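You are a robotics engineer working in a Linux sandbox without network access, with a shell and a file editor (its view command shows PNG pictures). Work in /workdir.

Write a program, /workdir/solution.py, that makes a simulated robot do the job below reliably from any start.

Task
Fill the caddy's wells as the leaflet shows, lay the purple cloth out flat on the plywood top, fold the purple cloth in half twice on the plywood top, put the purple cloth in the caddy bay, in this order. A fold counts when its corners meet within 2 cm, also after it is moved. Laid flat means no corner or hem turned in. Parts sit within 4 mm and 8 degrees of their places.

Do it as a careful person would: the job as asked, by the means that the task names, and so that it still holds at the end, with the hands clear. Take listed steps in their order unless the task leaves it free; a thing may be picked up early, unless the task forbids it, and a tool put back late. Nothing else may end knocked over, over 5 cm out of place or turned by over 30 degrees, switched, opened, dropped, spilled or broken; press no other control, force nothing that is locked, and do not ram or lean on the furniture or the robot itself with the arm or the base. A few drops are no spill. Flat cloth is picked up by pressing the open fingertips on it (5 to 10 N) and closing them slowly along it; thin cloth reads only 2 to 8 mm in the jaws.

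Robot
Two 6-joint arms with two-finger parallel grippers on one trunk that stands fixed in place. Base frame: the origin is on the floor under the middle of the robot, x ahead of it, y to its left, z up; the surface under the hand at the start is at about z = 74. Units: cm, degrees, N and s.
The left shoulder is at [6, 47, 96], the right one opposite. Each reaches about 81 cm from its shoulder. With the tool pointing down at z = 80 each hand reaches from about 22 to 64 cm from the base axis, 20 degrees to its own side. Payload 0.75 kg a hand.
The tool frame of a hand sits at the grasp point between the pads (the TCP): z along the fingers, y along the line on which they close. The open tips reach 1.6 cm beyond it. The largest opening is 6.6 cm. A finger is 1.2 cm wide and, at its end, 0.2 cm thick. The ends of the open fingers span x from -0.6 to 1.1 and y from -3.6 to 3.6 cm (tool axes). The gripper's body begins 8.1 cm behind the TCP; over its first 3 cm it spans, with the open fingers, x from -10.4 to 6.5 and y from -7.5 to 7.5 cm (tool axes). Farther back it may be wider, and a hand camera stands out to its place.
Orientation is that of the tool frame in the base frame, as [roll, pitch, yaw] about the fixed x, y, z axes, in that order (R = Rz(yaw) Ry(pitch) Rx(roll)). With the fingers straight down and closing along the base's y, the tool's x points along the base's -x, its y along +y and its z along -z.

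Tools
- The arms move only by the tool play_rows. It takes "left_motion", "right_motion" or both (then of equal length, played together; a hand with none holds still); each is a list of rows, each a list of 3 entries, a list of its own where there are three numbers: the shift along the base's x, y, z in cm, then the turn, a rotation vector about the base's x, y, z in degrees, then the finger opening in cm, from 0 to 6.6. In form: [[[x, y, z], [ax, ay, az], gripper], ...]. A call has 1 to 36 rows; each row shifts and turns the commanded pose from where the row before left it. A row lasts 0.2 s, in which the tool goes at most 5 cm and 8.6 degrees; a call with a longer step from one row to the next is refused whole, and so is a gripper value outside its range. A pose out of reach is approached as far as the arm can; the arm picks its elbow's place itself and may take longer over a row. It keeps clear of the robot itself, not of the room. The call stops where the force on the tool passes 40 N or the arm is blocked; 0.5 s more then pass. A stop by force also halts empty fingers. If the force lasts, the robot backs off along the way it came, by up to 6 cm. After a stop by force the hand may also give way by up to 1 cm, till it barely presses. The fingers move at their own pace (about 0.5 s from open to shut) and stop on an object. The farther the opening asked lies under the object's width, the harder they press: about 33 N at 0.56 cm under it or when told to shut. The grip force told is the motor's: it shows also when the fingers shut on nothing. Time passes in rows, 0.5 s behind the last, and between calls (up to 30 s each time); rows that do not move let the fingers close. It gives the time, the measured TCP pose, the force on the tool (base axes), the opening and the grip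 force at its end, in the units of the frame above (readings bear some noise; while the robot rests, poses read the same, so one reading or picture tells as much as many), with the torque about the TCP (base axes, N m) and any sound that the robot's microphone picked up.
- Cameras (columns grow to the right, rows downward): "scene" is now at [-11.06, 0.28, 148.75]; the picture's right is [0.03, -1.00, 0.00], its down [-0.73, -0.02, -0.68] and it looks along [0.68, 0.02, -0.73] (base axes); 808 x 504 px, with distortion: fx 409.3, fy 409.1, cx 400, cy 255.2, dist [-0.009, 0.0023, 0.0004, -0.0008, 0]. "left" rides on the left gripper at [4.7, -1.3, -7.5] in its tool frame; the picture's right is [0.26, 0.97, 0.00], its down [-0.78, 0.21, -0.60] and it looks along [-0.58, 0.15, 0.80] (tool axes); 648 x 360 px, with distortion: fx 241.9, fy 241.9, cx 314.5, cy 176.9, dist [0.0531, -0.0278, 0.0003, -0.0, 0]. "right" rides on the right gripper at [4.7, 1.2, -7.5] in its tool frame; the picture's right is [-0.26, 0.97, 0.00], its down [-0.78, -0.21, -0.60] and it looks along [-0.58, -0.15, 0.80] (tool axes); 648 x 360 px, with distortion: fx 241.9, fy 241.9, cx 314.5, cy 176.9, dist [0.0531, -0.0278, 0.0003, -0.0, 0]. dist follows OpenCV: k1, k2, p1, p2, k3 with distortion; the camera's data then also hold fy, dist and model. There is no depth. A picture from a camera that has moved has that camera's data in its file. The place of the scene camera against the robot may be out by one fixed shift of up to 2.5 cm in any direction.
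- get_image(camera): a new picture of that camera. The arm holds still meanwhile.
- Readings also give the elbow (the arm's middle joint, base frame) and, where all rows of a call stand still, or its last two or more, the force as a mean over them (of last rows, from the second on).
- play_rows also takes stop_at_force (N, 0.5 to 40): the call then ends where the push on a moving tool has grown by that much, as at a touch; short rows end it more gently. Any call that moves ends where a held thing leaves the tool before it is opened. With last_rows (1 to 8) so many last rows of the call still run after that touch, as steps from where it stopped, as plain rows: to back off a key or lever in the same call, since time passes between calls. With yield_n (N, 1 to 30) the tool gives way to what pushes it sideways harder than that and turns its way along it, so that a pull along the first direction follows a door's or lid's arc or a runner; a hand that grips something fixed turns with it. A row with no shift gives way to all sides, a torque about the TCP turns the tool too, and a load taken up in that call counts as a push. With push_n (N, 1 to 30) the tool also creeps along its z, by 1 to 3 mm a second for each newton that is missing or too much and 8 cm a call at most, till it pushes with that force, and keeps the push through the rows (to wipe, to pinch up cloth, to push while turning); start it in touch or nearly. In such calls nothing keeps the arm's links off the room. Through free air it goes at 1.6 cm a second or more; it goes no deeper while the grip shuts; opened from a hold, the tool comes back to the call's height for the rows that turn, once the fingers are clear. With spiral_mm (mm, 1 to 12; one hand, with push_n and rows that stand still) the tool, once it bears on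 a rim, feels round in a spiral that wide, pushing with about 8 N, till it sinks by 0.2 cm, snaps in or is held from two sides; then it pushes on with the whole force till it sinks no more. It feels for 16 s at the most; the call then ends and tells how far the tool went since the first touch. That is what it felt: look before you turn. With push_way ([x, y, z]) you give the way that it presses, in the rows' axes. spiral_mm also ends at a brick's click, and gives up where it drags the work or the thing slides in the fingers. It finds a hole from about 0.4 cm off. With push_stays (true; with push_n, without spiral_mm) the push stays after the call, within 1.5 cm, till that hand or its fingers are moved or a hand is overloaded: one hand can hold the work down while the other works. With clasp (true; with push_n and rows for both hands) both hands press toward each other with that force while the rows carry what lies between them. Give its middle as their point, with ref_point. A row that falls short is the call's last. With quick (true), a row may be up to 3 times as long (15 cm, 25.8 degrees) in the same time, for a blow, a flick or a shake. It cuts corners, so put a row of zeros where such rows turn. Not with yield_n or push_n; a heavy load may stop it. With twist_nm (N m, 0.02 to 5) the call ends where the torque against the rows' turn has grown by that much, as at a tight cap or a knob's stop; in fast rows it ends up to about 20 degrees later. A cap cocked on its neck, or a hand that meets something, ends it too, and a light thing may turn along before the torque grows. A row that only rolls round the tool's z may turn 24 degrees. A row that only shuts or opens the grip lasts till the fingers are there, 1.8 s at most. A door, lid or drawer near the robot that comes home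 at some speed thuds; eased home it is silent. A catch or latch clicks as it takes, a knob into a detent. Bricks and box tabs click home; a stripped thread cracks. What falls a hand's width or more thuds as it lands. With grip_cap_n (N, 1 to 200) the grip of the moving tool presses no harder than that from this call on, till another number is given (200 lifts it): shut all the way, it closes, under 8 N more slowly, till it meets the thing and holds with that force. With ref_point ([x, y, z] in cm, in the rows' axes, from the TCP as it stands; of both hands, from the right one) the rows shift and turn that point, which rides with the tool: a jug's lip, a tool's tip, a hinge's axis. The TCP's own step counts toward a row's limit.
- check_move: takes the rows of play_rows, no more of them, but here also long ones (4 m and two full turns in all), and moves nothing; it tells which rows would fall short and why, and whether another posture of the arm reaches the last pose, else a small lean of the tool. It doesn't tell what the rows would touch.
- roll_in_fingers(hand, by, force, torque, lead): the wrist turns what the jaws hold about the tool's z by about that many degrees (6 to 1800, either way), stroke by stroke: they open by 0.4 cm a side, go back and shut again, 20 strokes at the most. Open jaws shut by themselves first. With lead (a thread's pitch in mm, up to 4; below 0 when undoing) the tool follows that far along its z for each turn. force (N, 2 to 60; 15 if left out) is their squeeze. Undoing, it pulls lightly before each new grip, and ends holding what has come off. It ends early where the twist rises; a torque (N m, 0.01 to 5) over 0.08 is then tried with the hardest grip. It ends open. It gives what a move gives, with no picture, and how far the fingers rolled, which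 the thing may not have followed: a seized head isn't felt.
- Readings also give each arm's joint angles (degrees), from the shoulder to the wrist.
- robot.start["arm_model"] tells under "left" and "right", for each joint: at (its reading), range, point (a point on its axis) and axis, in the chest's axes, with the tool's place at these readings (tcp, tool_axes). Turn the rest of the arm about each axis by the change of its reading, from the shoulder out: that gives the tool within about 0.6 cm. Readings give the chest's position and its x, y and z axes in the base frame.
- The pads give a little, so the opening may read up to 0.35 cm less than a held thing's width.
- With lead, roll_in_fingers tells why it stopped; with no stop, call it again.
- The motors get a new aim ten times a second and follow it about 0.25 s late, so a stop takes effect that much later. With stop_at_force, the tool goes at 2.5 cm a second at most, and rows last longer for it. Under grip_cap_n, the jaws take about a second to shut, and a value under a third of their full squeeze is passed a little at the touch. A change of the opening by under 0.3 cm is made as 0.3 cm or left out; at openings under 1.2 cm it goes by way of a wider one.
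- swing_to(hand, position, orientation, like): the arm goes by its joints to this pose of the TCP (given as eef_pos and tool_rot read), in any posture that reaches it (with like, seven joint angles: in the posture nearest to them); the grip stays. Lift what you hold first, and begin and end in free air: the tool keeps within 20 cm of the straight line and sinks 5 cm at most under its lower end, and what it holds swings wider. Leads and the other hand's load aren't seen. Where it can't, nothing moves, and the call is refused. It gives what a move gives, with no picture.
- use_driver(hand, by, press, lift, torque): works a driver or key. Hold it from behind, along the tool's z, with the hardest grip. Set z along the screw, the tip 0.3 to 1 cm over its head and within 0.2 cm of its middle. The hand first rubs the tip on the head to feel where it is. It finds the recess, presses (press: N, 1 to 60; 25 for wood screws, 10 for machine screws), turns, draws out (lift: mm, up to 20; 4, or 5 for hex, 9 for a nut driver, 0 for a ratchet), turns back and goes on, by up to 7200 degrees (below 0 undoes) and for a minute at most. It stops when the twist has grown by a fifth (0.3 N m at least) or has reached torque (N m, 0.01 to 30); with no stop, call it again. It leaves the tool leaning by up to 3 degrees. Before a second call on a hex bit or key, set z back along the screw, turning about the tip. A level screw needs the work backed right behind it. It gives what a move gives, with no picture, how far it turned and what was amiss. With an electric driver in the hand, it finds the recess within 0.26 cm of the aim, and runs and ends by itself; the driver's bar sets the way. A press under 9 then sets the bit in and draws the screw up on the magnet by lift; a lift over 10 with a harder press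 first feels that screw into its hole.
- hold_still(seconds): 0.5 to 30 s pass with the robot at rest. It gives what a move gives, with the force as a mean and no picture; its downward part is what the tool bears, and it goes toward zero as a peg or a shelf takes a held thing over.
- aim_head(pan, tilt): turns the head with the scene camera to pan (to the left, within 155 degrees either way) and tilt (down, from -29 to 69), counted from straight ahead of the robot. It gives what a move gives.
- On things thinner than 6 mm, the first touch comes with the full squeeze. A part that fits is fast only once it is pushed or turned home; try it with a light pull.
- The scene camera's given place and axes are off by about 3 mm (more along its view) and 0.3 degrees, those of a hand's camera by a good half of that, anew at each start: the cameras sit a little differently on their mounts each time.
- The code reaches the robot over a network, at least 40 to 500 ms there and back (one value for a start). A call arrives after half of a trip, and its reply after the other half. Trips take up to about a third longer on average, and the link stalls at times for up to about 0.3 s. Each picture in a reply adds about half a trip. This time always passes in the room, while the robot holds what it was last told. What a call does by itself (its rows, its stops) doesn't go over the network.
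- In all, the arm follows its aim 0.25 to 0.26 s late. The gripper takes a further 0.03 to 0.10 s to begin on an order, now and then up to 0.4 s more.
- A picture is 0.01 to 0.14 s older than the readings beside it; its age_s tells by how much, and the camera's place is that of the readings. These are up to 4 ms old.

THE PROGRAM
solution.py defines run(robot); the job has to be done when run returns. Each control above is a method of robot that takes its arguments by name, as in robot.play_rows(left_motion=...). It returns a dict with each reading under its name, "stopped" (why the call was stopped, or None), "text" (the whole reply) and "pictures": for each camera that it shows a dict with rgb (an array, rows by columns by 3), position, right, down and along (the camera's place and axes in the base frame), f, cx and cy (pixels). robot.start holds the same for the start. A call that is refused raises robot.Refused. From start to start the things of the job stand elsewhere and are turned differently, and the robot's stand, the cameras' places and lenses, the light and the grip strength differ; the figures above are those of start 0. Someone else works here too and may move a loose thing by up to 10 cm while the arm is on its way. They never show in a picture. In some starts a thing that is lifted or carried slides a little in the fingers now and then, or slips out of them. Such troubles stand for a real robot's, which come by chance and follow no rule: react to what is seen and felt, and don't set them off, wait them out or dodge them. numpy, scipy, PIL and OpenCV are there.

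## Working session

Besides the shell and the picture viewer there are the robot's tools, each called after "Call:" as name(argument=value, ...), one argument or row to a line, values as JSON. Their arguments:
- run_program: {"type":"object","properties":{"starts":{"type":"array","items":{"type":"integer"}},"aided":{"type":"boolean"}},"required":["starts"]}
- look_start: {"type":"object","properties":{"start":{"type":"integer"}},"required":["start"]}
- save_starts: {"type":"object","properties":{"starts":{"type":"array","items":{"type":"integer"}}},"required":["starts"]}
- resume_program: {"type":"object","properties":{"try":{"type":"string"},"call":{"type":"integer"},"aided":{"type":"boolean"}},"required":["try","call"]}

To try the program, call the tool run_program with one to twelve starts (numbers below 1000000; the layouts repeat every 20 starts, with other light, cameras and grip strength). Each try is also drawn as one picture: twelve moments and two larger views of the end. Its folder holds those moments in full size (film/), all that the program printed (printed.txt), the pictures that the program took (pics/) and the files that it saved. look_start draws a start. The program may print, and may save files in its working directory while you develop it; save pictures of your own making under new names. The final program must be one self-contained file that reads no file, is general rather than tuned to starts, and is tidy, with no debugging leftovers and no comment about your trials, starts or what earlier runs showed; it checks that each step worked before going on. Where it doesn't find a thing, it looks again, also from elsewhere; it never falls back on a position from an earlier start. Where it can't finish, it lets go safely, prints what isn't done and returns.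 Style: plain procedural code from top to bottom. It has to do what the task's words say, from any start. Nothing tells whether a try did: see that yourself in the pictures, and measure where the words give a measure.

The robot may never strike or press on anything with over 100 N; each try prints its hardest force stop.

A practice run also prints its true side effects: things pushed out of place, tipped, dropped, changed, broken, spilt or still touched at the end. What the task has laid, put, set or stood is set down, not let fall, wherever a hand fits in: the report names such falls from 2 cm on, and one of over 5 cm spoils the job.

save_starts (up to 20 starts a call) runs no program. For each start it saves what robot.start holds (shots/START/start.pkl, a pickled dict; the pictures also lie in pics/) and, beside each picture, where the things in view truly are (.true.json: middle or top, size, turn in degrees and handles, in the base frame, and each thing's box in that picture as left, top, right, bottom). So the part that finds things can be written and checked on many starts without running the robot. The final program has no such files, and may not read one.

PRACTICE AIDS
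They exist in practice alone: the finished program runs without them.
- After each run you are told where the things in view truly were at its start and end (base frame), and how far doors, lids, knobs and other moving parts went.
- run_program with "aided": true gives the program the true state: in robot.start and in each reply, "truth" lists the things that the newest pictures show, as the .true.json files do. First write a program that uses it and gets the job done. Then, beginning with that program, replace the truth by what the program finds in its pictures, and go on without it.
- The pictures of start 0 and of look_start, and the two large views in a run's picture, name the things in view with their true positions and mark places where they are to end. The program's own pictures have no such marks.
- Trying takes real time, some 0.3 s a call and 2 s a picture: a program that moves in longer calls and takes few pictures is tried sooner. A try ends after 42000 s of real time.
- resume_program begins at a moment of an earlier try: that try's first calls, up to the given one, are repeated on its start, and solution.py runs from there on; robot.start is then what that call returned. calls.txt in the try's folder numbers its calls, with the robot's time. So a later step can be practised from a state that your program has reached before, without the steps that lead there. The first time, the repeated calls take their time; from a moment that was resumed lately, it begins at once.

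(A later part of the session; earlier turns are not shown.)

```bash
cd /workdir; cat tv.py; cat dev0.py; cat fv.py; cat runlib.py
```

```text
# tv.py cols size dirs : top views of the scene pictures taken with the hand open and away; red = cloth contact path that follows
from dev0 import *
cols,size=int(sys.argv[1]),int(sys.argv[2]);out=[]
for d in sys.argv[3:]:
    sl='0:'
    if ':' in d: d,sl=d.split(':',1)
    R=recs('runs/'+d,False);A=[];last=R[0]['reply']
    for i,r in enumerate(R):
        if 'left_eef_pos' in r['reply']: last=r['reply']
        if r['name']=='get_image' and 'scene' in r['reply']['pictures'] and (last['left_eef_pos'][1]>54 and last['left_eef_pos'][0]<36 or 'all' in sl): A.append((i,r))
    P=eval('P[%s]'%sl.replace('all',''),dict(P=A[1:]))
    bay=[t for t in R[0]['reply']['truth'] if t['name']=='caddy bay'][0]['top']
    for i,r in P:
        cam=camera_of(getrgb(r['reply']['pictures']['scene']));t=cloth_of(r)
        x0,y0,W=22,bay[1]+8,66;cell=W/size;H=int(size*.86)
        im=top_view(cam,cam['rgb'],(x0,x0+H*cell-cell/2),(y0,y0+W-cell/2),74.5,cell)[0][::-1,::-1].copy()
        im=np.clip(im*(150/max(np.percentile(im.mean(2),70),1)),0,255).astype(np.uint8)
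        px=lambda p:(int(size-1-(p[1]-y0)/cell),int(H-1-(p[0]-x0)/cell))
        if t:
            for j,p in enumerate(t['own_corners']): cv2.putText(im,str(j),(px(p)[0]-3,px(p)[1]+3),0,.35,(0,255,0) if p[2]<74.25 else (255,255,255),1)
        nxt=[k for k,_ in A if k>i]
        path=[q['reply']['left_eef_pos'] for q in R[i:(nxt[0] if nxt else len(R))] if q['reply'].get('left_opening',9)<1.5 and q['reply']['left_eef_pos'][2]<84 or q['reply'].get('left_eef_pos',[0,0,99])[2]<77]
        if path:
            cv2.circle(im,px(path[0]),3,(255,0,0),1);cv2.polylines(im,[np.array([px(p) for p in path])],False,(255,0,0),1)
        cv2.putText(im,'%s c%d %s'%(d.split('start')[1],i,t['lies_open'] if t else ''),(3,12),0,0.42,(255,255,0),1);out.append(im)
    while len(out)%cols: out.append(out[0]*0)
grid(out,cols)
import time,types,sys,lib0,pickle
from runlib import *
for _f in open('/workdir/src/ORDER').read().split(): exec(compile(open(f'/workdir/src/{_f}.py').read(),_f+'.py','exec'))
np.set_printoptions(precision=2,suppress=True,linewidth=200)
def note(*a): pass
def grid(ims,cols,f='tmp/a.png'):
    H=max(i.shape[0] for i in ims);W=max(i.shape[1] for i in ims)
    ims=[np.pad(i,((0,H-i.shape[0]),(0,W-i.shape[1]),(0,0))) for i in ims]
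    while len(ims)%cols: ims.append(ims[0]*0)
    cv2.imwrite(f,np.vstack([np.hstack(ims[k:k+cols]) for k in range(0,len(ims),cols)])[:,:,::-1])
def cloth_tile(cam,t,label,size=260,half=24,shift=0):
    o=outline_of(cam,74.3)
    if o is None: return np.zeros((size,size,3),np.uint8)
    c=(o.max(0)+o.min(0))/2;cell=2*half/size
    im=top_view(cam,cam['rgb'],(c[0]-half,c[0]+half-cell/2),(c[1]-half,c[1]+half-cell/2),74.3,cell)[0][::-1,::-1].copy()
    im=np.clip(im*(150/max(np.percentile(im.mean(2),80),1)),0,255).astype(np.uint8)
    px=lambda p:tuple(int(round(v)) for v in (size-1-(p[1]-c[1]+half)/cell,size-1-(p[0]-c[0]+half)/cell))
    for p in o[::4]: cv2.circle(im,px(p),0,(255,255,255),-1)
    for k in tips_of(o):
        cv2.line(im,px(k['xy']),px(k['xy']+direction(k['inward'])*2),(255,0,0),1);cv2.putText(im,'%d'%k['angle'],px(k['xy']-direction(k['inward'])*2+[-.5,1.5]),0,.33,(0,0,0),1)
    if t:
        for j,p in enumerate(np.array(t['own_corners'])+shift): cv2.circle(im,px(p),3,(0,255,0),1)
    cv2.putText(im,'%s %.2f/%s'%(label,area_of(o)/784,t['lies_open'] if t else ''),(3,12),0,.42,(255,255,0),1)
    return im
def cloth_of(r):
    t=[t for t in r['reply'].get('truth',[]) if t['name']=='purple cloth'];return t[0] if t else None
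def square_tile(cam,t,label,size=260,half=26):
    o=outline_of(cam,74.3)
    im=cloth_tile(cam,t,label,size,half)
    if o is None: return im
    c=(o.max(0)+o.min(0))/2;cell=2*half/size
    px=lambda p:tuple(int(round(v)) for v in (size-1-(p[1]-c[1]+half)/cell,size-1-(p[0]-c[0]+half)/cell))
    m,yaw,sc=fit_square(o)
    cv2.polylines(im,[np.array([px(p) for p in box_corners(m,yaw,(28,28))])],True,(0,255,255),1)
    G=gaps_of(o,m,yaw)
    cv2.putText(im,'%.0f %s'%(sc,[round(g['depth'],1) for g in G[:4]]),(3,size-5),0,.42,(0,0,0),1)
    return im
# fv.py run [cols]: all pictures of a fold try; scene as zoomed top views, hand pictures cropped
from dev0 import *
d=sys.argv[1];cols=int(sys.argv[2]) if len(sys.argv)>2 else 5;sl=sys.argv[3] if len(sys.argv)>3 else '0:'
R=recs('runs/'+d,False);out=[];W,Hh=300,220
for i,r in enumerate(R):
    if i==0: continue
    for c,p in r['reply']['pictures'].items():
        if 'file' not in p: continue
        cam=camera_of(getrgb(p));t=cloth_of(r)
        if c=='scene':
            m=np.array(t['centre']) if t else np.array([45,40,74]);u,v=project(cam,m).astype(int)
            u=int(np.clip(u,120,688));v=int(np.clip(v,100,404))
            im=cv2.resize(cam['rgb'][v-88:v+88,u-120:u+120],(W,Hh),interpolation=cv2.INTER_CUBIC)
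            if t:
                for j,q in enumerate(t['own_corners']): cv2.circle(im,tuple(((project(cam,np.array(q))-[u-120,v-88])*W/240).astype(int).tolist()),2,(0,255,0),-1)
        else: im=cv2.resize(cam["rgb"][:,60:590],(W,Hh),interpolation=cv2.INTER_AREA)
        im=np.ascontiguousarray(np.clip(im*(140/max(np.percentile(im.mean(2),75),1)),0,255).astype(np.uint8))
        cv2.putText(im,str(i),(3,12),0,.45,(255,255,0),1);out.append(im)
grid(eval('out[%s]'%sl),cols)
import pickle,glob,cv2,numpy as np,os
def recs(d,imgs=True):
    out=[]
    with open(d+'/rec.pkl','rb') as f:
        while True:
            try: out.append(pickle.load(f))
            except Exception: break
    for cam in ('scene','left','right'):
        files=sorted(glob.glob(f'{d}/pics/*_{cam}.png'),key=lambda s:int(os.path.basename(s).split('_')[0]))
        rs=[r for r in out if cam in r['reply']['pictures']]
        if len(files)>len(rs): files=files[-len(rs):] if rs else []
        for r,f in zip(rs,files):
            r['reply']['pictures'][cam]['file']=f
            if imgs: r['reply']['pictures'][cam]['rgb']=cv2.imread(f)[:,:,::-1].copy()
    return out
def getrgb(p):
    if 'rgb' not in p: p['rgb']=cv2.imread(p['file'])[:,:,::-1].copy()
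    return p
```

```bash
cd /workdir; python3 tv.py 10 190 010_start0 010_start1 010_start2 010_start3 010_start4 010_start5 2>&1 | tail -3; ls runs | grep ^010; cp tmp/a.png tmp/a1.png
```

```text
010_start0
010_start1
010_start10
010_start11
010_start2
010_start3
010_start4
010_start5
010_start6
010_start7
010_start8
010_start9
```

View /workdir/tmp/a1.png

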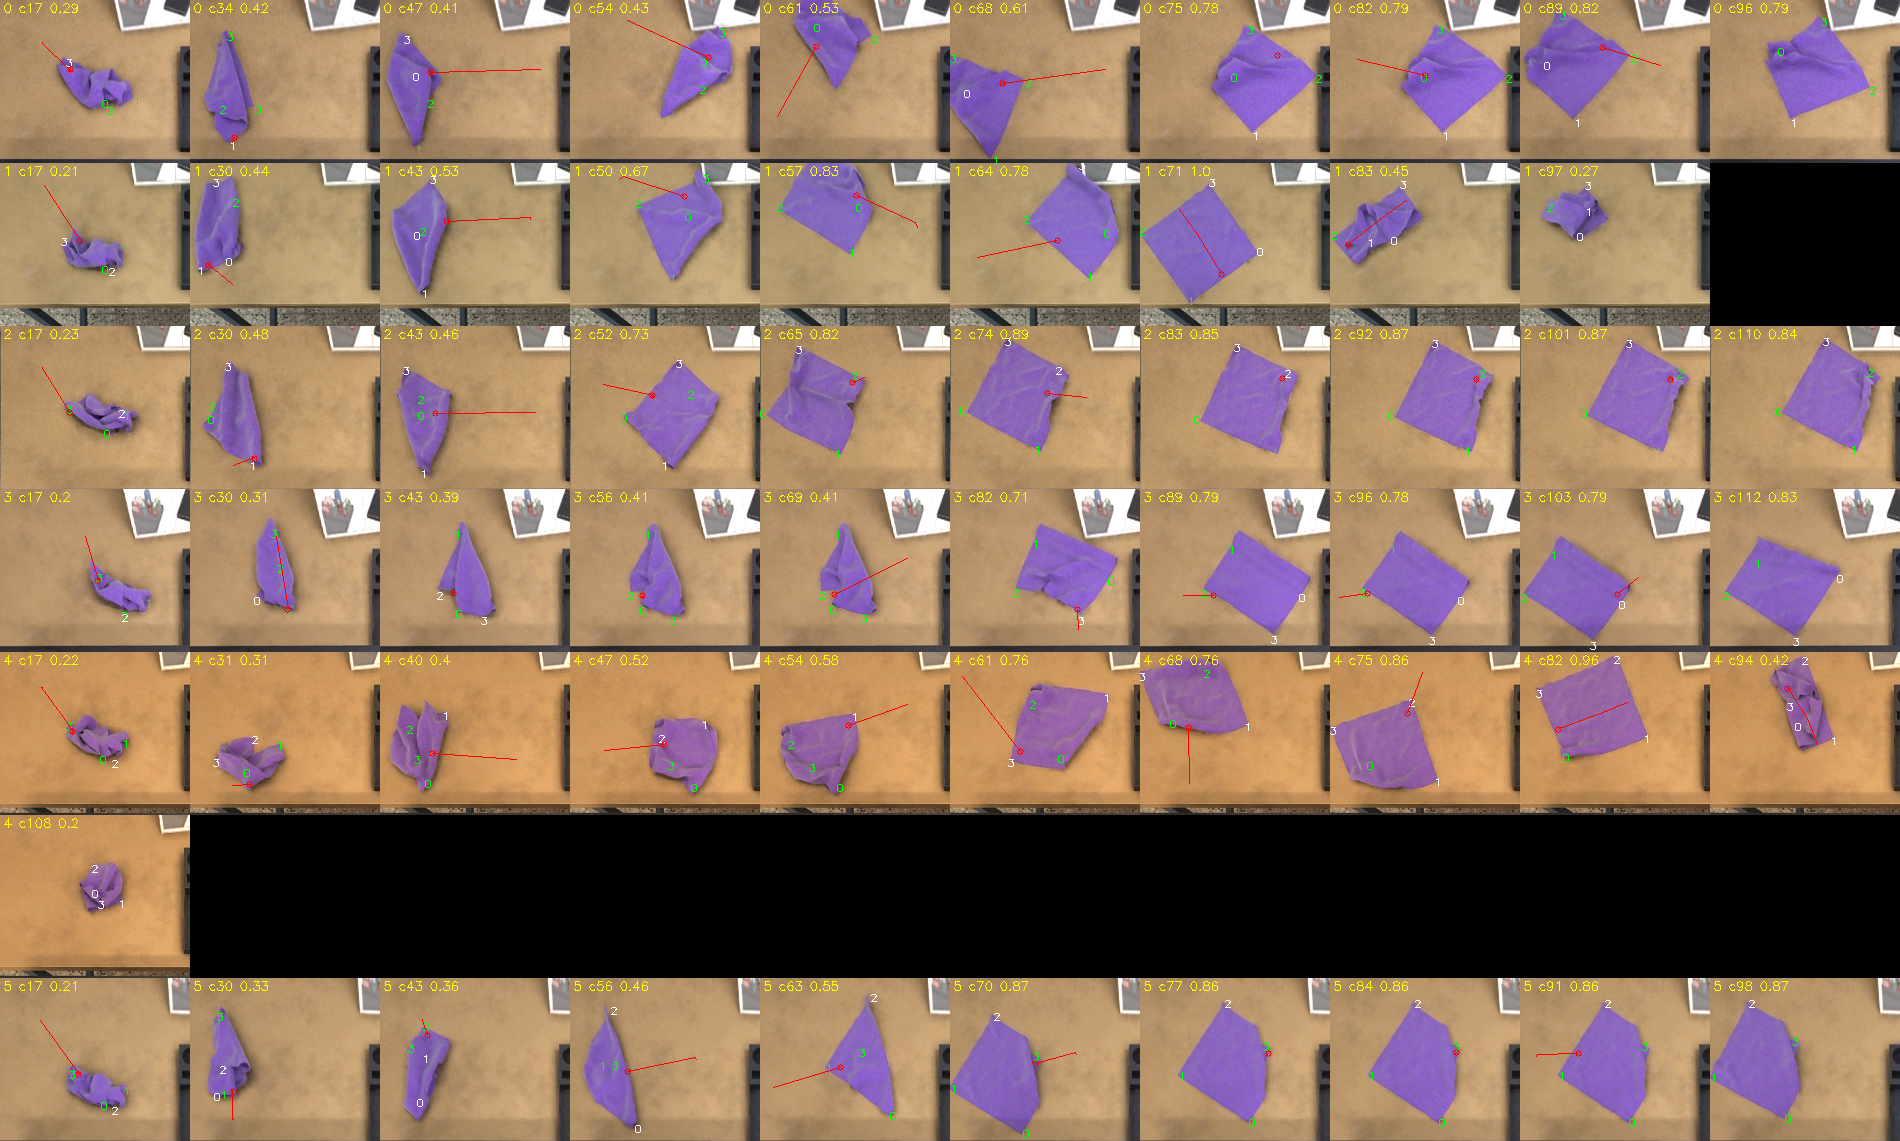

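```bash
cd /workdir; python3 tv.py 10 190 010_start6:0:10 010_start7:0:10 010_start8:0:10 010_start9:0:10 010_start10:0:10 010_start11:0:10 2>&1 | tail -3; cp tmp/a.png tmp/a1.png; grep -h variant runs/010_start*/log.txt; for i in 0 1 2 3 4 5 6 7 8 9 10 11; do echo $i $(grep -h variant runs/010_start$i/log.txt); done
```

```text
[0 0 0] variant 735 ('open', 0, 1, 5, 9)
[0 0 0] variant 749 ('shut', 0, 1, 5, 6)
[0 0 0] variant 778 ('pinch', 1, 0, 5, 9)
[0 0 0] variant 827 ('shut', 0, 0, 8, 6)
[0 0 0] variant 825 ('pinch', 0, 1, 5, 9)
[0 0 0] variant 658 ('open', 1, 1, 5, 6)
[0 0 0] variant 787 ('open', 0, 0, 8, 9)
[0 0 0] variant 702 ('shut', 0, 1, 3, 9)
[0 0 0] variant 534 ('pinch', 0, 1, 5, 6)
[0 0 0] variant 588 ('shut', 1, 1, 5, 9)
[0 0 0] variant 800 ('open', 0, 1, 3, 6)
[0 0 0] variant 698 ('pinch', 0, 0, 5, 9)
0 [0 0 0] variant 735 ('open', 0, 1, 5, 9)
1 [0 0 0] variant 749 ('shut', 0, 1, 5, 6)
2 [0 0 0] variant 825 ('pinch', 0, 1, 5, 9)
3 [0 0 0] variant 658 ('open', 1, 1, 5, 6)
4 [0 0 0] variant 787 ('open', 0, 0, 8, 9)
5 [0 0 0] variant 702 ('shut', 0, 1, 3, 9)
6 [0 0 0] variant 534 ('pinch', 0, 1, 5, 6)
7 [0 0 0] variant 588 ('shut', 1, 1, 5, 9)
8 [0 0 0] variant 800 ('open', 0, 1, 3, 6)
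9 [0 0 0] variant 698 ('pinch', 0, 0, 5, 9)
10 [0 0 0] variant 778 ('pinch', 1, 0, 5, 9)
11 [0 0 0] variant 827 ('shut', 0, 0, 8, 6)
```

View /workdir/tmp/a1.png

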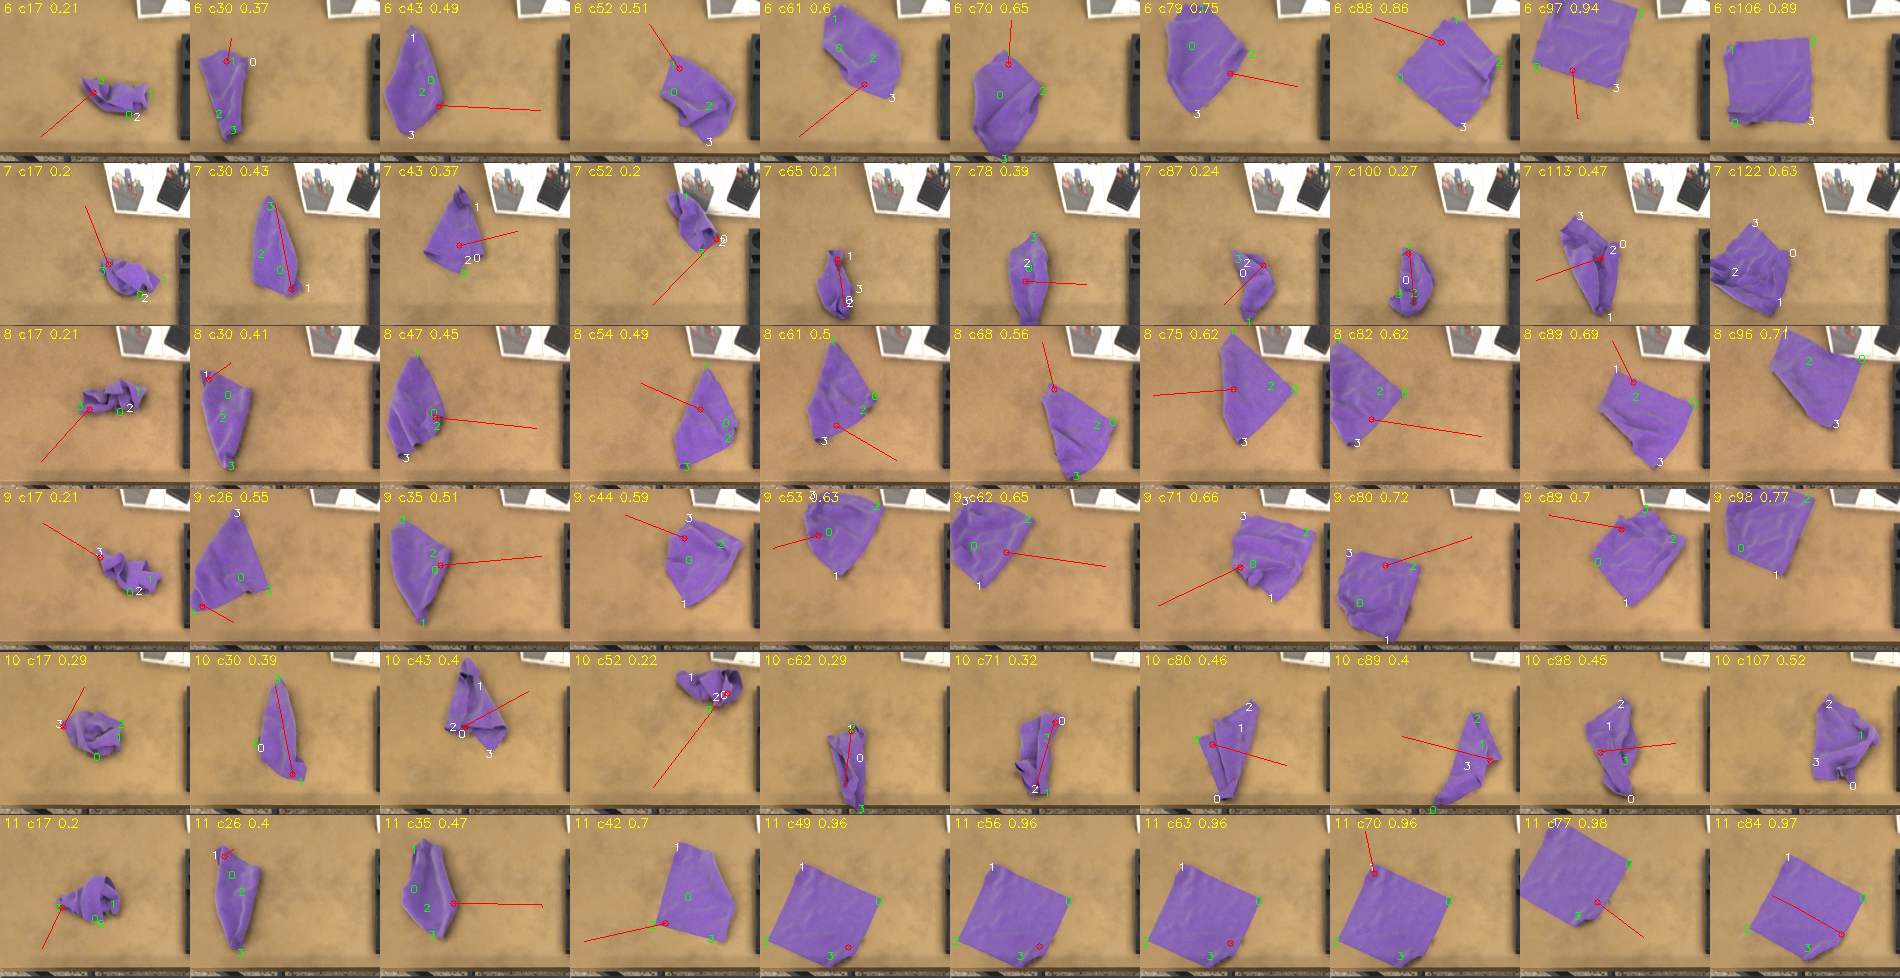

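```bash
cd /workdir; cut -c1-170 runs/010_start11/log.txt | grep -v square | head -48; cat src/calib.py; sed -n 1,45p src/caddy.py
```

```text
[0 0 0] variant 827 ('shut', 0, 0, 8, 6)
[3 4 13] caddy [46.4, -6.08, 74.0] 0.03 386 0.99
[5 8 26] sighting 284 0.89 shift [0.74, -0.19, 0.13] misses [0.1]
[7 11 36] sighting 280 0.91 shift [0.31, 0.23, -0.1] misses [1.7, 1.1]
[9 13 42] sighting 331 0.95 shift [-0.05, -0.03, 0.04] misses [1.3, 1.6, 0.7]
[11 16 50] sighting 349 0.98 shift [-0.04, -0.0, -0.06] misses [1.5, 1.5, 1.1, 1.0]
[13 18 57] sighting 316 0.98 shift [-0.05, -0.11, -0.05] misses [0.9, 1.3, 0.9, 1.9, 1.5]
[15 20 61] sighting 291 0.99 shift [-0.03, -0.06, 0.01] misses [0.7, 1.3, 0.9, 2.0, 1.3, 0.8]
[17 24 71] SEE start open 0.2 area 0.25 top 80.0 [[42.4, 34.7, 74.1], [47.5, 28.4, 74.1], [40.5, 32.7, 74.1], [46.2, 47.6, 74.1]] sides [13.4, 8.1, 8.2, 16.0]
[19 27 81] closer [-2.33, -0.04]
[21 36 127] pinch 0 from 4.2 [46.51, 46.62] pressed [-0.23, 0.25, 0.24] opening 0.25 dt 3.4
[21 36 127] lay 180 0 [31.5, 52.92] -67.06 0.0 [48, 4, 15, 8]
[22 43 226] carried 0.25
[26 47 263] SEE 0 open 0.4 area 0.41 top 77.3 [[57.8, 53.0, 74.1], [64.6, 59.1, 75.1], [51.6, 49.5, 74.1], [30.6, 50.5, 74.1]] sides [27.3, 9.2, 16.2, 21.0]
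[28 50 273] closer [-0.81, -2.0]
[30 55 341] pinch 0 from 4.2 [63.89, 56.05] pressed [-0.14, 0.05, 0.16] opening 0.25 dt 3.3
[30 55 341] lay 0 0 [66.5, 52.92] -16.77 0.0 [8, 16, 9, 2]
[31 62 434] carried 0.25
[35 66 460] SEE 1 open 0.47 area 0.47 top 78.8 [[52.8, 56.0, 74.1], [66.5, 55.9, 74.2], [46.1, 51.5, 74.1], [36.7, 49.6, 74.1]] sides [17.3, 13.7, 20.9, 9.6]
[37 70 469] closer edge -0.32
[37 70 469] drag shut [47.62, 43.32] way -91.53 need 31.74 room 31.0 tip 180
[39 76 527] slid [0.69, 0.69, 0.05] 4.3
[42 81 546] SEE 2 open 0.7 area 0.7 top 76.8 [[50.1, 26.8, 74.1], [67.4, 30.5, 74.9], [40.2, 39.0, 74.1], [35.4, 18.9, 74.1]] sides [16.7, 17.7, 28.5, 20.7]
[44 83 553] closer [0.09, 0.57]
[44 83 553] drag shut [41.66, 36.38] way 103.73 need 40.26 room 29.0 tip 90.24
[46 90 592] slid [-0.45, -1.45, 0.06] 4.1
[49 93 606] SEE 3 open 0.96 area 0.95 top 75.6 [[48.8, 26.4, 74.1], [60.3, 53.3, 74.8], [34.6, 65.8, 74.1], [29.4, 43.4, 74.1]] sides [25.8, 29.3, 28.6, 23.0]
[51 96 613] closer edge 0.25
[51 96 613] drag shut [32.34, 36.65] way 224.72 need 16.01 room 0.0 tip 180
[53 100 629] slid [-0.53, 0.48, 0.02] 1.7
[56 103 640] SEE 4 open 0.96 area 0.95 top 75.6 [[48.8, 26.4, 74.1], [60.3, 53.3, 74.8], [34.6, 65.8, 74.1], [29.4, 43.4, 74.1]] sides [25.8, 29.3, 28.6, 23.0]
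[58 106 647] closer edge 0.28
[58 106 647] drag shut [32.47, 36.63] way 225.84 need 17.01 room 0.0 tip 180
[60 109 663] slid [-0.27, 0.02, 0.02] 1.4
[63 112 676] SEE 5 open 0.96 area 0.95 top 75.5 [[48.8, 26.4, 74.1], [60.3, 53.3, 74.8], [34.6, 65.8, 74.1], [29.4, 43.4, 74.1]] sides [25.8, 29.3, 28.6, 23.0]
[65 115 682] closer edge 0.32
[65 115 682] drag shut [33.02, 36.36] way 228.12 need 16.88 room 0.0 tip 180
[67 118 694] slid [0.37, -0.07, -0.01] 1.5
[70 122 705] SEE 6 open 0.96 area 0.95 top 75.5 [[48.8, 26.4, 74.1], [60.3, 53.3, 74.8], [34.6, 65.8, 74.1], [29.4, 43.4, 74.1]] sides [25.8, 29.3, 28.6, 23.0]
[72 124 711] closer [-0.47, 0.43]
[72 124 711] drag shut [57.61, 52.15] way 13.56 need 21.88 room 16.0 tip 96.61
[74 129 734] slid [-0.07, -0.38, -0.15] 2.6
[77 133 750] SEE 7 open 0.98 area 0.96 top 75.5 [[61.6, 29.8, 74.1], [76.1, 55.7, 74.3], [51.0, 70.4, 73.9], [43.3, 47.8, 74.1]] sides [25.7, 29.7, 29.1, 23.9]
[79 135 756] closer edge 0.23
[79 135 756] drag shut [48.11, 40.54] way 229.7 need 20.93 room 21.0 tip 180
[81 141 787] slid [1.05, 0.59, 0.01] 3.3
[84 144 801] SEE 8 open 0.97 area 0.94 top 75.5 [[49.7, 14.5, 74.1], [63.8, 40.5, 74.3], [38.8, 55.0, 74.1], [32.3, 33.9, 74.1]] sides [26.1, 29.6, 28.9, 22.1]
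[84 144 801] flat sides [29.77, 30.7]


# ------------------------------------------ fitting the arms to the caddy

# Views of the caddy for an arm: turn from the line shoulder-caddy, tilt of the tool, distance of the camera.
CALIBRATION_VIEWS = [(0, 12, 29), (-65, 8, 26), (-35, 32, 23), (0, 40, 31), (35, 32, 23), (65, 8, 26)]


def find_caddy(job):
    """Find the caddy, the top and the leaflet in the scene picture, trying other head poses if need be."""
    for pan, tilt in ((0, 49), (-12, 45), (12, 54), (0, 40)):
        take_readings(job, job["robot"].aim_head(pan=pan, tilt=tilt))
        job["scene_error"] = np.zeros(6)
        cam = scene_look(job)
        fitted, caddy, _, count, share = fit_caddy(cam, search_caddy(cam, job["table"]),
                                                   [0.01, 0.01, 1.5, 0.3, 0.3, 0.01, 3, 3, 5], (4, 3, 2, 2))
        note("caddy", caddy["pos"], caddy["yaw"], count, share)
        if count > 120 and share > 0.6:
            job["caddy"] = caddy
            job["scene_error"] = np.r_[fitted["pos"] - cam["pos"], vec_rot(fitted["axes"].T @ cam["axes"])]
            job["light"]["scene"] = fitted["light"] = light_of(fitted, beside_caddy(job))
            if fitted["light"] and find_top(job, fitted):
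                return True
    return False


def add_sighting(job, cam, settled):
    """Fit the hand's camera to the caddy it sees, and the arm's errors to all such fits."""
    arm = job[cam["hand"]]
    spread = [0.6] * 3 + [1.5] * 3 if settled else [1.8] * 3 + [4.0] * 3
    start = coarse_turn(cam, job["caddy"], 3.0 if settled else 10.5)
    fitted, _, information, count, share = fit_caddy(cam, job["caddy"], spread + [1e-3] * 3, start=start)
    if count < 150 or share < 0.65:
        note("no sighting", count, share)
        return False
    doubt = 0.3 * np.linalg.inv(information + 1e-3 * np.eye(6)) + np.diag([0.02] * 3 + [0.05] * 3) ** 2
    sightings = arm["sightings"] + [(cam["q"], fitted["pos"], fitted["axes"], np.linalg.cholesky(np.linalg.inv(doubt)).T)]
    errors, misses = fit_errors(cam["hand"], arm["errors"], arm["mount"], sightings)
    note("sighting", count, share, "shift", fitted["pos"] - cam["pos"], "misses", misses.round(1))
    if misses.max() > 7:
        return False
    arm.update(errors=errors, sightings=sightings)
    return True


def calibration_pose(job, hand, swing, tilt, distance):
    """The reachable pose, high over the parts, that is nearest to the wanted view of the caddy."""
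    target = caddy_point(job["caddy"], 6, 0, CADDY_HEIGHT)
    toward = heading(target - SHOULDER[hand])
    best = (np.inf, None)
    for share in (1.0, 0.8, 0.6, 0.4):
        for more_tilt in (0, 7, 14, 21, 28):
            for farther in (0, 3, 6, 10, 15):
                pos, rot = viewing_pose(job, hand, target, distance + farther,
                                        tool_rot(toward + swing * share, tilt + more_tilt))
                cost = 30 * (1 - share) + 0.5 * more_tilt + farther
                if (cost < best[0] and pos[2] > job["table"] + 18 and 23 < pos[0] < target[0] + 7
                        and joint_margin(joints_at(job, hand, pos, rot)) > 3):
                    best = (cost, (pos, rot))
    return best[1]


def calibrate(job, hand):
    """Look at the caddy from several sides to learn where the hand truly is."""
    lights = []
    for view in CALIBRATION_VIEWS:
        pose = calibration_pose(job, hand, *view)
        if pose is not None:
            cross_to(job, hand, pose, FULL_OPEN, rest=2)
            cam = hand_look(job, hand)
            add_sighting(job, cam, len(job[hand]["sightings"]) >= 3)
            lights.append(light_of(placed_camera(job, cam), beside_caddy(job)))
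    lights = [light for light in lights if light]
    if lights:
        job["light"][hand] = (np.median([light[0] for light in lights], 0), np.median([light[1] for light in lights]))
    return len(job[hand]["sightings"]) >= 3 and bool(lights)


# ------------------------------------------------- the caddy and its wells

CADDY_HALF, CADDY_HEIGHT, BAY_END, BAY_FLOOR, WALL = (16.6, 10.4), 3.0, 3.4, 0.4, 0.6
WELLS = {"tin": ((12.81, 6.42), (5.78,)), "blue": ((13.21, -0.81), (4.67,)), "green": ((13.2, -7.23), (3.97, 4.0)),
         "red": ((6.61, 6.81), (2.8, 5.22)), "teal": ((6.81, 0.79), (3.58,)), "orange": ((6.81, -3.83), (2.68,)),
         "white": ((6.81, -8.14), (4.39, 2.41))}


def line_edges(a, b, normal, step):
    count = max(2, int(np.linalg.norm(np.subtract(b, a)) / step))
    share = (np.arange(count)[:, None] + 0.5) / count
    points = np.array(a, float) + share * np.subtract(b, a)
    return np.hstack([points, np.tile(unit(np.subtract(b, a)), (count, 1)), np.tile(normal, (count, 1))])


def rim_edges(middle, size, z, step):
    """Points round a circle or a rectangle: place, tangent and outward normal in each row."""
    if len(size) == 1:
        turn = np.linspace(0, 2 * np.pi, max(12, int(np.pi * size[0] / step)), endpoint=False)
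        out = np.stack([np.cos(turn), np.sin(turn), 0 * turn], 1)
        return np.hstack([at_height(middle, z) + out * size[0] / 2, np.cross(UP, out), out])
    sides = []
    for out in np.array([[1.0, 0, 0], [0, 1, 0], [-1, 0, 0], [0, -1, 0]]):
        along = np.cross(UP, out)
        half = np.array([size[0], size[1], 0]) / 2
        mid = at_height(middle, z) + out * half
        sides.append(line_edges(mid - along * (half - 0.15), mid + along * (half - 0.15), out, step))
    return np.vstack(sides)


def caddy_edges(caddy, eye, spacing=1.0):
    """The caddy's edges as seen from eye, with normals that point to the brighter side."""
    turn = rot_z(caddy["yaw"])
    local_eye = turn.T @ (eye - caddy["pos"])
    step = spacing * min(max(0.02 * local_eye[2] - 0.05, 0.2), 0.45)
    parts = [rim_edges(middle, size, CADDY_HEIGHT, step) for middle, size in WELLS.values()]
    top = rim_edges((0, 0), 2 * np.array(CADDY_HALF), CADDY_HEIGHT, 1.6 * step)
    facing = np.sum((local_eye - top[:, :3]) * top[:, 6:9], 1) > 0
    foot = top[facing] - [0, 0, CADDY_HEIGHT, 0, 0, 0, 0, 0, 0]
    brow = top[facing & (top[:, 0] > BAY_END)] * [1, 1, 1, 1, 1, 1, -1, -1, -1]
    inner = CADDY_HALF[1] - WALL - 0.3
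    parts += [top[~facing], foot, brow,
              line_edges((BAY_END, -inner, CADDY_HEIGHT), (BAY_END, inner, CADDY_HEIGHT), (1, 0, 0), step)]
```

```bash
cd /workdir; cut -c1-260 runs/019_start1/log.txt; cut -c1-300 runs/020_start1/log.txt; cat src/colours.py
```

```text
[2 211 64] level pinch right [46.7, 5.19] 25.78 (83.75639005177675, 32)
[2 211 64] level pinch left [45.86, 32.54] 1.89 (-88.24360994822325, 0)
[3 215 73] off [array([-0.3, -0.3, -0.4]), array([0.2, 0.1, 0.6])]
[4 218 86] pressed [(array([0.6, 0.3, 0.1]), array([-8.5, -9.8, 14.8])), (array([0.2, 0. , 0.1]), array([-8.6,  3.5, 31. ]))]
[6 225 177] GATHER 1.6 [[2.8, -0.1], [2.8, 0.1], [-2.1, 0.2], [-2.6, -0.1]] [(0.49, array([ 4.4,  5.4, 10.4]), array([0.5, 0.8, 0.1])), (0.8, array([-8.7,  3.2, 26.8]), array([ 0.5, -0.4,  0. ]))]
[8 233 268] PEEK spread L [47.1, 32.3, 74.2] 5.95 R [47.7, 5.7, 74.8] 5.98 [[34.2, 2.8, 74.5], [31.7, 32.2, 74.1], [59.3, 34.7, 74.1], [61.8, 5.8, 74.7]]
[8 233 268] level pinch right [47.95, 5.33] 64.42 (86.90187989136831, 32)
[8 233 268] level pinch left [45.62, 32.49] 1.79 (-85.09812010863169, 0)
[9 235 283] off [array([-0.5, -0.5, -2.3]), array([-0.4,  0.2, -0.9])]
[10 237 295] pressed [(array([0.5, 0.3, 0.8]), array([-8.9, -8.9,  4.6])), (array([ 0.3, -0.1,  0.1]), array([ 1.2,  0.9, 11.4]))]
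[12 240 335] GATHER 1.0 [[-0.6, 1.1], [2.7, 1.5], [-1.4, 0.5], [0.1, 0.3]] [(0.0, array([-16.1, -14.9,   4.5]), array([0.5, 0.4, 0.8])), (0.84, array([-7. ,  2.2,  7.7]), array([ 0.3, -0.2,  0.1]))]
[14 244 350] PEEK spread L [46.1, 32.3, 74.2] 5.98 R [48.5, 5.7, 75.3] 5.98 [[32.6, 2.8, 74.5], [30.9, 32.0, 74.1], [58.4, 34.6, 74.1], [61.6, 5.5, 74.7]]
[14 244 350] level pinch right [47.05, 5.18] 41.87 (86.80430582833651, 32)
[14 244 350] level pinch left [44.77, 32.34] 1.78 (-85.19569417166349, 0)
[15 245 356] off [array([ 0.3,  0.1, -0.1]), array([ 0.1,  0.1, -0.2])]
[16 247 363] pressed [(array([0.3, 0.1, 0.2]), array([-13., -13.,   7.])), (array([ 0.4, -0.2,  0.1]), array([-2.9,  2.5, 18. ]))]
[18 260 462] GATHER 1.6 [[2.5, -0.3], [1.8, 0.2], [-1.7, 0.6], [-0.8, 0.3]] [(0.21, array([1.7, 1. , 2.1]), array([0.4, 0.2, 0.1])), (0.28, array([-6.9,  2.9, 15. ]), array([ 0.5, -0.4,  0.1]))]
[19 262 477] travel [[7], [37]] 0.28 0.21 None
[22 262 483] PEEK tent L [44.7, 32.1, 79.2] 0.28 R [47.3, 4.9, 78.9] 0.21 [[35.7, 2.7, 74.5], [33.7, 32.3, 74.1], [54.4, 35.3, 74.1], [59.0, 6.0, 74.7]]
[23 265 506] travel [[7, 5, 7], [48, 33, 34]] 0.28 0.21 None
[26 265 512] PEEK hang L [52.6, 32.8, 86.1] 0.28 R [55.1, 6.1, 87.3] 0.21 [[55.4, 4.8, 74.1], [53.0, 33.5, 74.1], [53.6, 34.5, 74.4], [58.2, 5.9, 74.6]]
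[27 269 544] travel [[12, 15, 10], [41, 24, 19]] 0.28 0.21 None
[30 269 552] PEEK laid L [31.3, 31.1, 77.4] 0.28 R [33.8, 3.8, 77.2] 0.21 [[45.7, 3.6, 74.1], [42.7, 33.1, 74.1], [41.7, 34.2, 74.1], [46.0, 4.8, 74.8]]
[31 271 563] travel [[8], [16]] 0.28 0.21 None
[33 274 590] travel [[9, 11, 15], [20, 25, 33]] 1.99 2.03 None
[37 276 596] PEEK left L [29.1, 31.1, 84.4] 6.61 R [32.0, 3.6, 84.5] 6.58 [[45.5, 3.6, 74.1], [42.7, 33.1, 74.1], [41.7, 34.2, 74.1], [45.9, 4.8, 74.8]]
[40 281 608] SEE fold1 open 0.52 area 0.5 top 76.0 [[45.5, 3.6, 74.1], [42.7, 33.1, 74.1], [41.7, 34.2, 74.1], [45.9, 4.8, 74.8]] sides [1.4, 29.6, 1.5, 29.7]
[2 283 545] level pinch left [36.83, 18.11] 1.6 (6.77755561343065, 0)
[3 286 551] off [array([0. , 0.3, 0.3])]
[4 288 560] pressed [(array([ 0.1, -0. ,  0.1]), array([-10.4,   9.7,  28.1]))]
[6 296 662] GATHER 1.1 [[-0.1, 1.4], [0.4, -1.9], [0.3, -2.1], [0.0, 2.0]] [(0.77, array([-2.3,  3.4, 23.4]), array([ 0.5, -0.3,  0.1]))]
[7 298 686] travel [[37]] 0.28 6.58 None
[9 298 691] PEEK tent L [36.4, 18.5, 78.2] 0.28 R [30.4, -24.6, 101.1] 6.58 [[45.4, 7.9, 74.1], [43.6, 30.3, 74.1], [42.7, 31.3, 74.1], [45.7, 9.9, 74.9]]
[10 302 726] travel [[47, 52, 45]] 0.28 6.58 None
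[12 302 731] PEEK hang L [41.8, 27.7, 85.7] 0.28 R [30.4, -24.6, 101.1] 6.58 [[48.7, 27.7, 74.1], [48.3, 28.0, 74.1], [48.9, 29.6, 74.1], [49.2, 24.4, 74.5]]
[13 306 771] travel [[33, 14, 6, 5]] 0.32 6.58 None
[15 306 777] PEEK laid L [44.5, 3.9, 75.0] 0.32 R [30.4, -24.6, 101.2] 6.58 [[49.3, 17.9, 74.1], [49.2, 18.1, 74.3], [49.3, 18.5, 74.5], [50.3, 15.4, 74.1]]
[17 315 843] travel [[6, 3, 8]] 2.48 6.58 None
[19 319 850] SEE before bay open 0.27 area 0.26 top 76.7 [[49.3, 18.0, 74.1], [49.3, 18.3, 74.3], [49.4, 18.7, 74.4], [50.3, 15.4, 74.1]] sides [2.8, 0.4, 0.4, 3.4]
[19 319 850] GAPS fold2 [2.8, 0.4, 0.4, 3.4, 0.8, 3.1] [[49.3, 18.0, 74.1], [49.3, 18.3, 74.3], [49.4, 18.7, 74.4], [50.3, 15.4, 74.1]]
[22 325 867] level pinch right [44.13, 4.44] 13.7 (90.0, 24)
[24 330 875] off [array([-0.3, -0.3, -0.2])]
[25 332 897] pressed [(array([0.4, 0.5, 0.3]), array([ -9.6, -12. ,  14.9]))]
[27 341 1020] GATHER 1.5 [[0.0, -0.6], [0.1, -0.6], [0.0, -0.4], [0.0, -0.4]] [(0.77, array([ 5.7,  5.7, 12.5]), array([0.6, 0.7, 0.3]))]
[28 344 1063] travel [[8, 8, 17]] 6.61 0.63 None
[30 344 1069] PEEK over L [27.4, 57.9, 104.2] 6.61 R [44.3, -7.4, 79.7] 0.63 [[49.9, 4.6, 76.4], [50.2, 4.6, 76.6], [49.9, 5.6, 76.3], [51.0, 2.0, 76.9]]
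[31 346 1109] travel [[26, 24]] 6.61 0.63 None
[33 346 1115] PEEK in L [27.4, 57.9, 104.2] 6.61 R [44.6, -15.9, 76.5] 0.63 [[49.6, -3.3, 74.5], [49.8, -3.2, 74.6], [49.5, -2.2, 74.7], [51.2, -6.4, 74.5]]
[35 356 1179] travel [[34]] 6.61 3.53 None
[37 356 1182] PEEK left L [27.4, 57.9, 104.2] 6.61 R [44.2, -16.3, 85.1] 6.61 [[49.6, -3.1, 74.5], [49.8, -3.1, 74.7], [49.5, -2.2, 74.6], [51.2, -6.2, 74.5]]
[39 360 1190] PEEK end L [27.4, 57.9, 104.2] 6.61 R [27.6, -61.3, 104.9] 6.61 [[49.6, -3.1, 74.5], [49.8, -3.1, 74.7], [49.5, -2.2, 74.6], [51.2, -6.2, 74.5]]
[39 360 1190] GAPS bay [3.5, 1.0, 0.3, 4.3, 0.9, 3.4] [[49.6, -3.1, 74.5], [49.8, -3.1, 74.7], [49.5, -2.2, 74.6], [51.2, -6.2, 74.5]]


# ----------------------------------------------------------------- colours

# Tints are red and blue against green, as logarithms, counted from grey; a hue is the tint's direction.
WOOD_TINT = np.array([0.17, -0.30], np.float32)
WOOD, DARK, GREY, PALE, UNSEEN, PURPLE = range(6)
HUES = {"blue": (100, 157, 0.3), "teal": (157, 199, 0.3), "green": (199, 255, 0.3),
        "tin": (255, 292, 0.6), "orange": (292, 327, 0.6), "red": (327, 380, 0.5)}
COLOUR = {name: PURPLE + 1 + k for k, name in enumerate(HUES)}


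def tints(cam, neutral):
    rgb = cv2.GaussianBlur(cam["rgb"].astype(np.float32), (0, 0), 0.7) + 4
    return np.log(rgb[..., [0, 2]] / rgb[..., 1:2]) - neutral


def grey_of(cam):
    return cv2.GaussianBlur(cam["rgb"].astype(np.float32).mean(2), (0, 0), 0.6)


def light_of(cam, points):
    """The camera's colour cast and the top's brightness, read from the wood at these points; None if too few show it."""
    pixels = project(cam, points)
    pixels = pixels[visible(cam, pixels) & ((points - cam["pos"]) @ cam["axes"][2] > 3)]
    if len(pixels) < 60:
        return None
    values, levels = sample(tints(cam, WOOD_TINT), pixels), sample(grey_of(cam), pixels)
    near = (np.linalg.norm(values, axis=1) < 0.28) & (levels > 0.6 * np.percentile(levels, 80))
    return (np.median(values[near], 0), float(np.median(levels[near]))) if near.sum() >= 40 else None


def colour_classes(cam):
    """Each pixel as wood, dark, grey, pale, purple, or the colour of one of the parts."""
    cast, level = cam["light"]
    tint, brightness = tints(cam, cast), grey_of(cam) / level
    hue = np.degrees(np.arctan2(tint[..., 1], tint[..., 0]))
    strength = np.linalg.norm(tint, axis=2)
    classes = np.where(tint @ WOOD_TINT > 0.55 * WOOD_TINT @ WOOD_TINT, WOOD, PALE).astype(np.uint8)
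    classes[(brightness < 0.85) & (classes == PALE)] = GREY
    classes[(brightness < 0.25) | ((brightness < 0.42) & (classes == GREY))] = DARK
    classes[(hue > 20) & (hue < 100) & (strength > 0.3) & (brightness > 0.15)] = PURPLE
    for name, (first, last, least) in HUES.items():
        classes[((hue - first) % 360 < last - first) & (strength > least) & (brightness > 0.12)] = COLOUR[name]
    if "hidden" in cam:
        classes[cam["hidden"] > 0] = UNSEEN
    return classes
```

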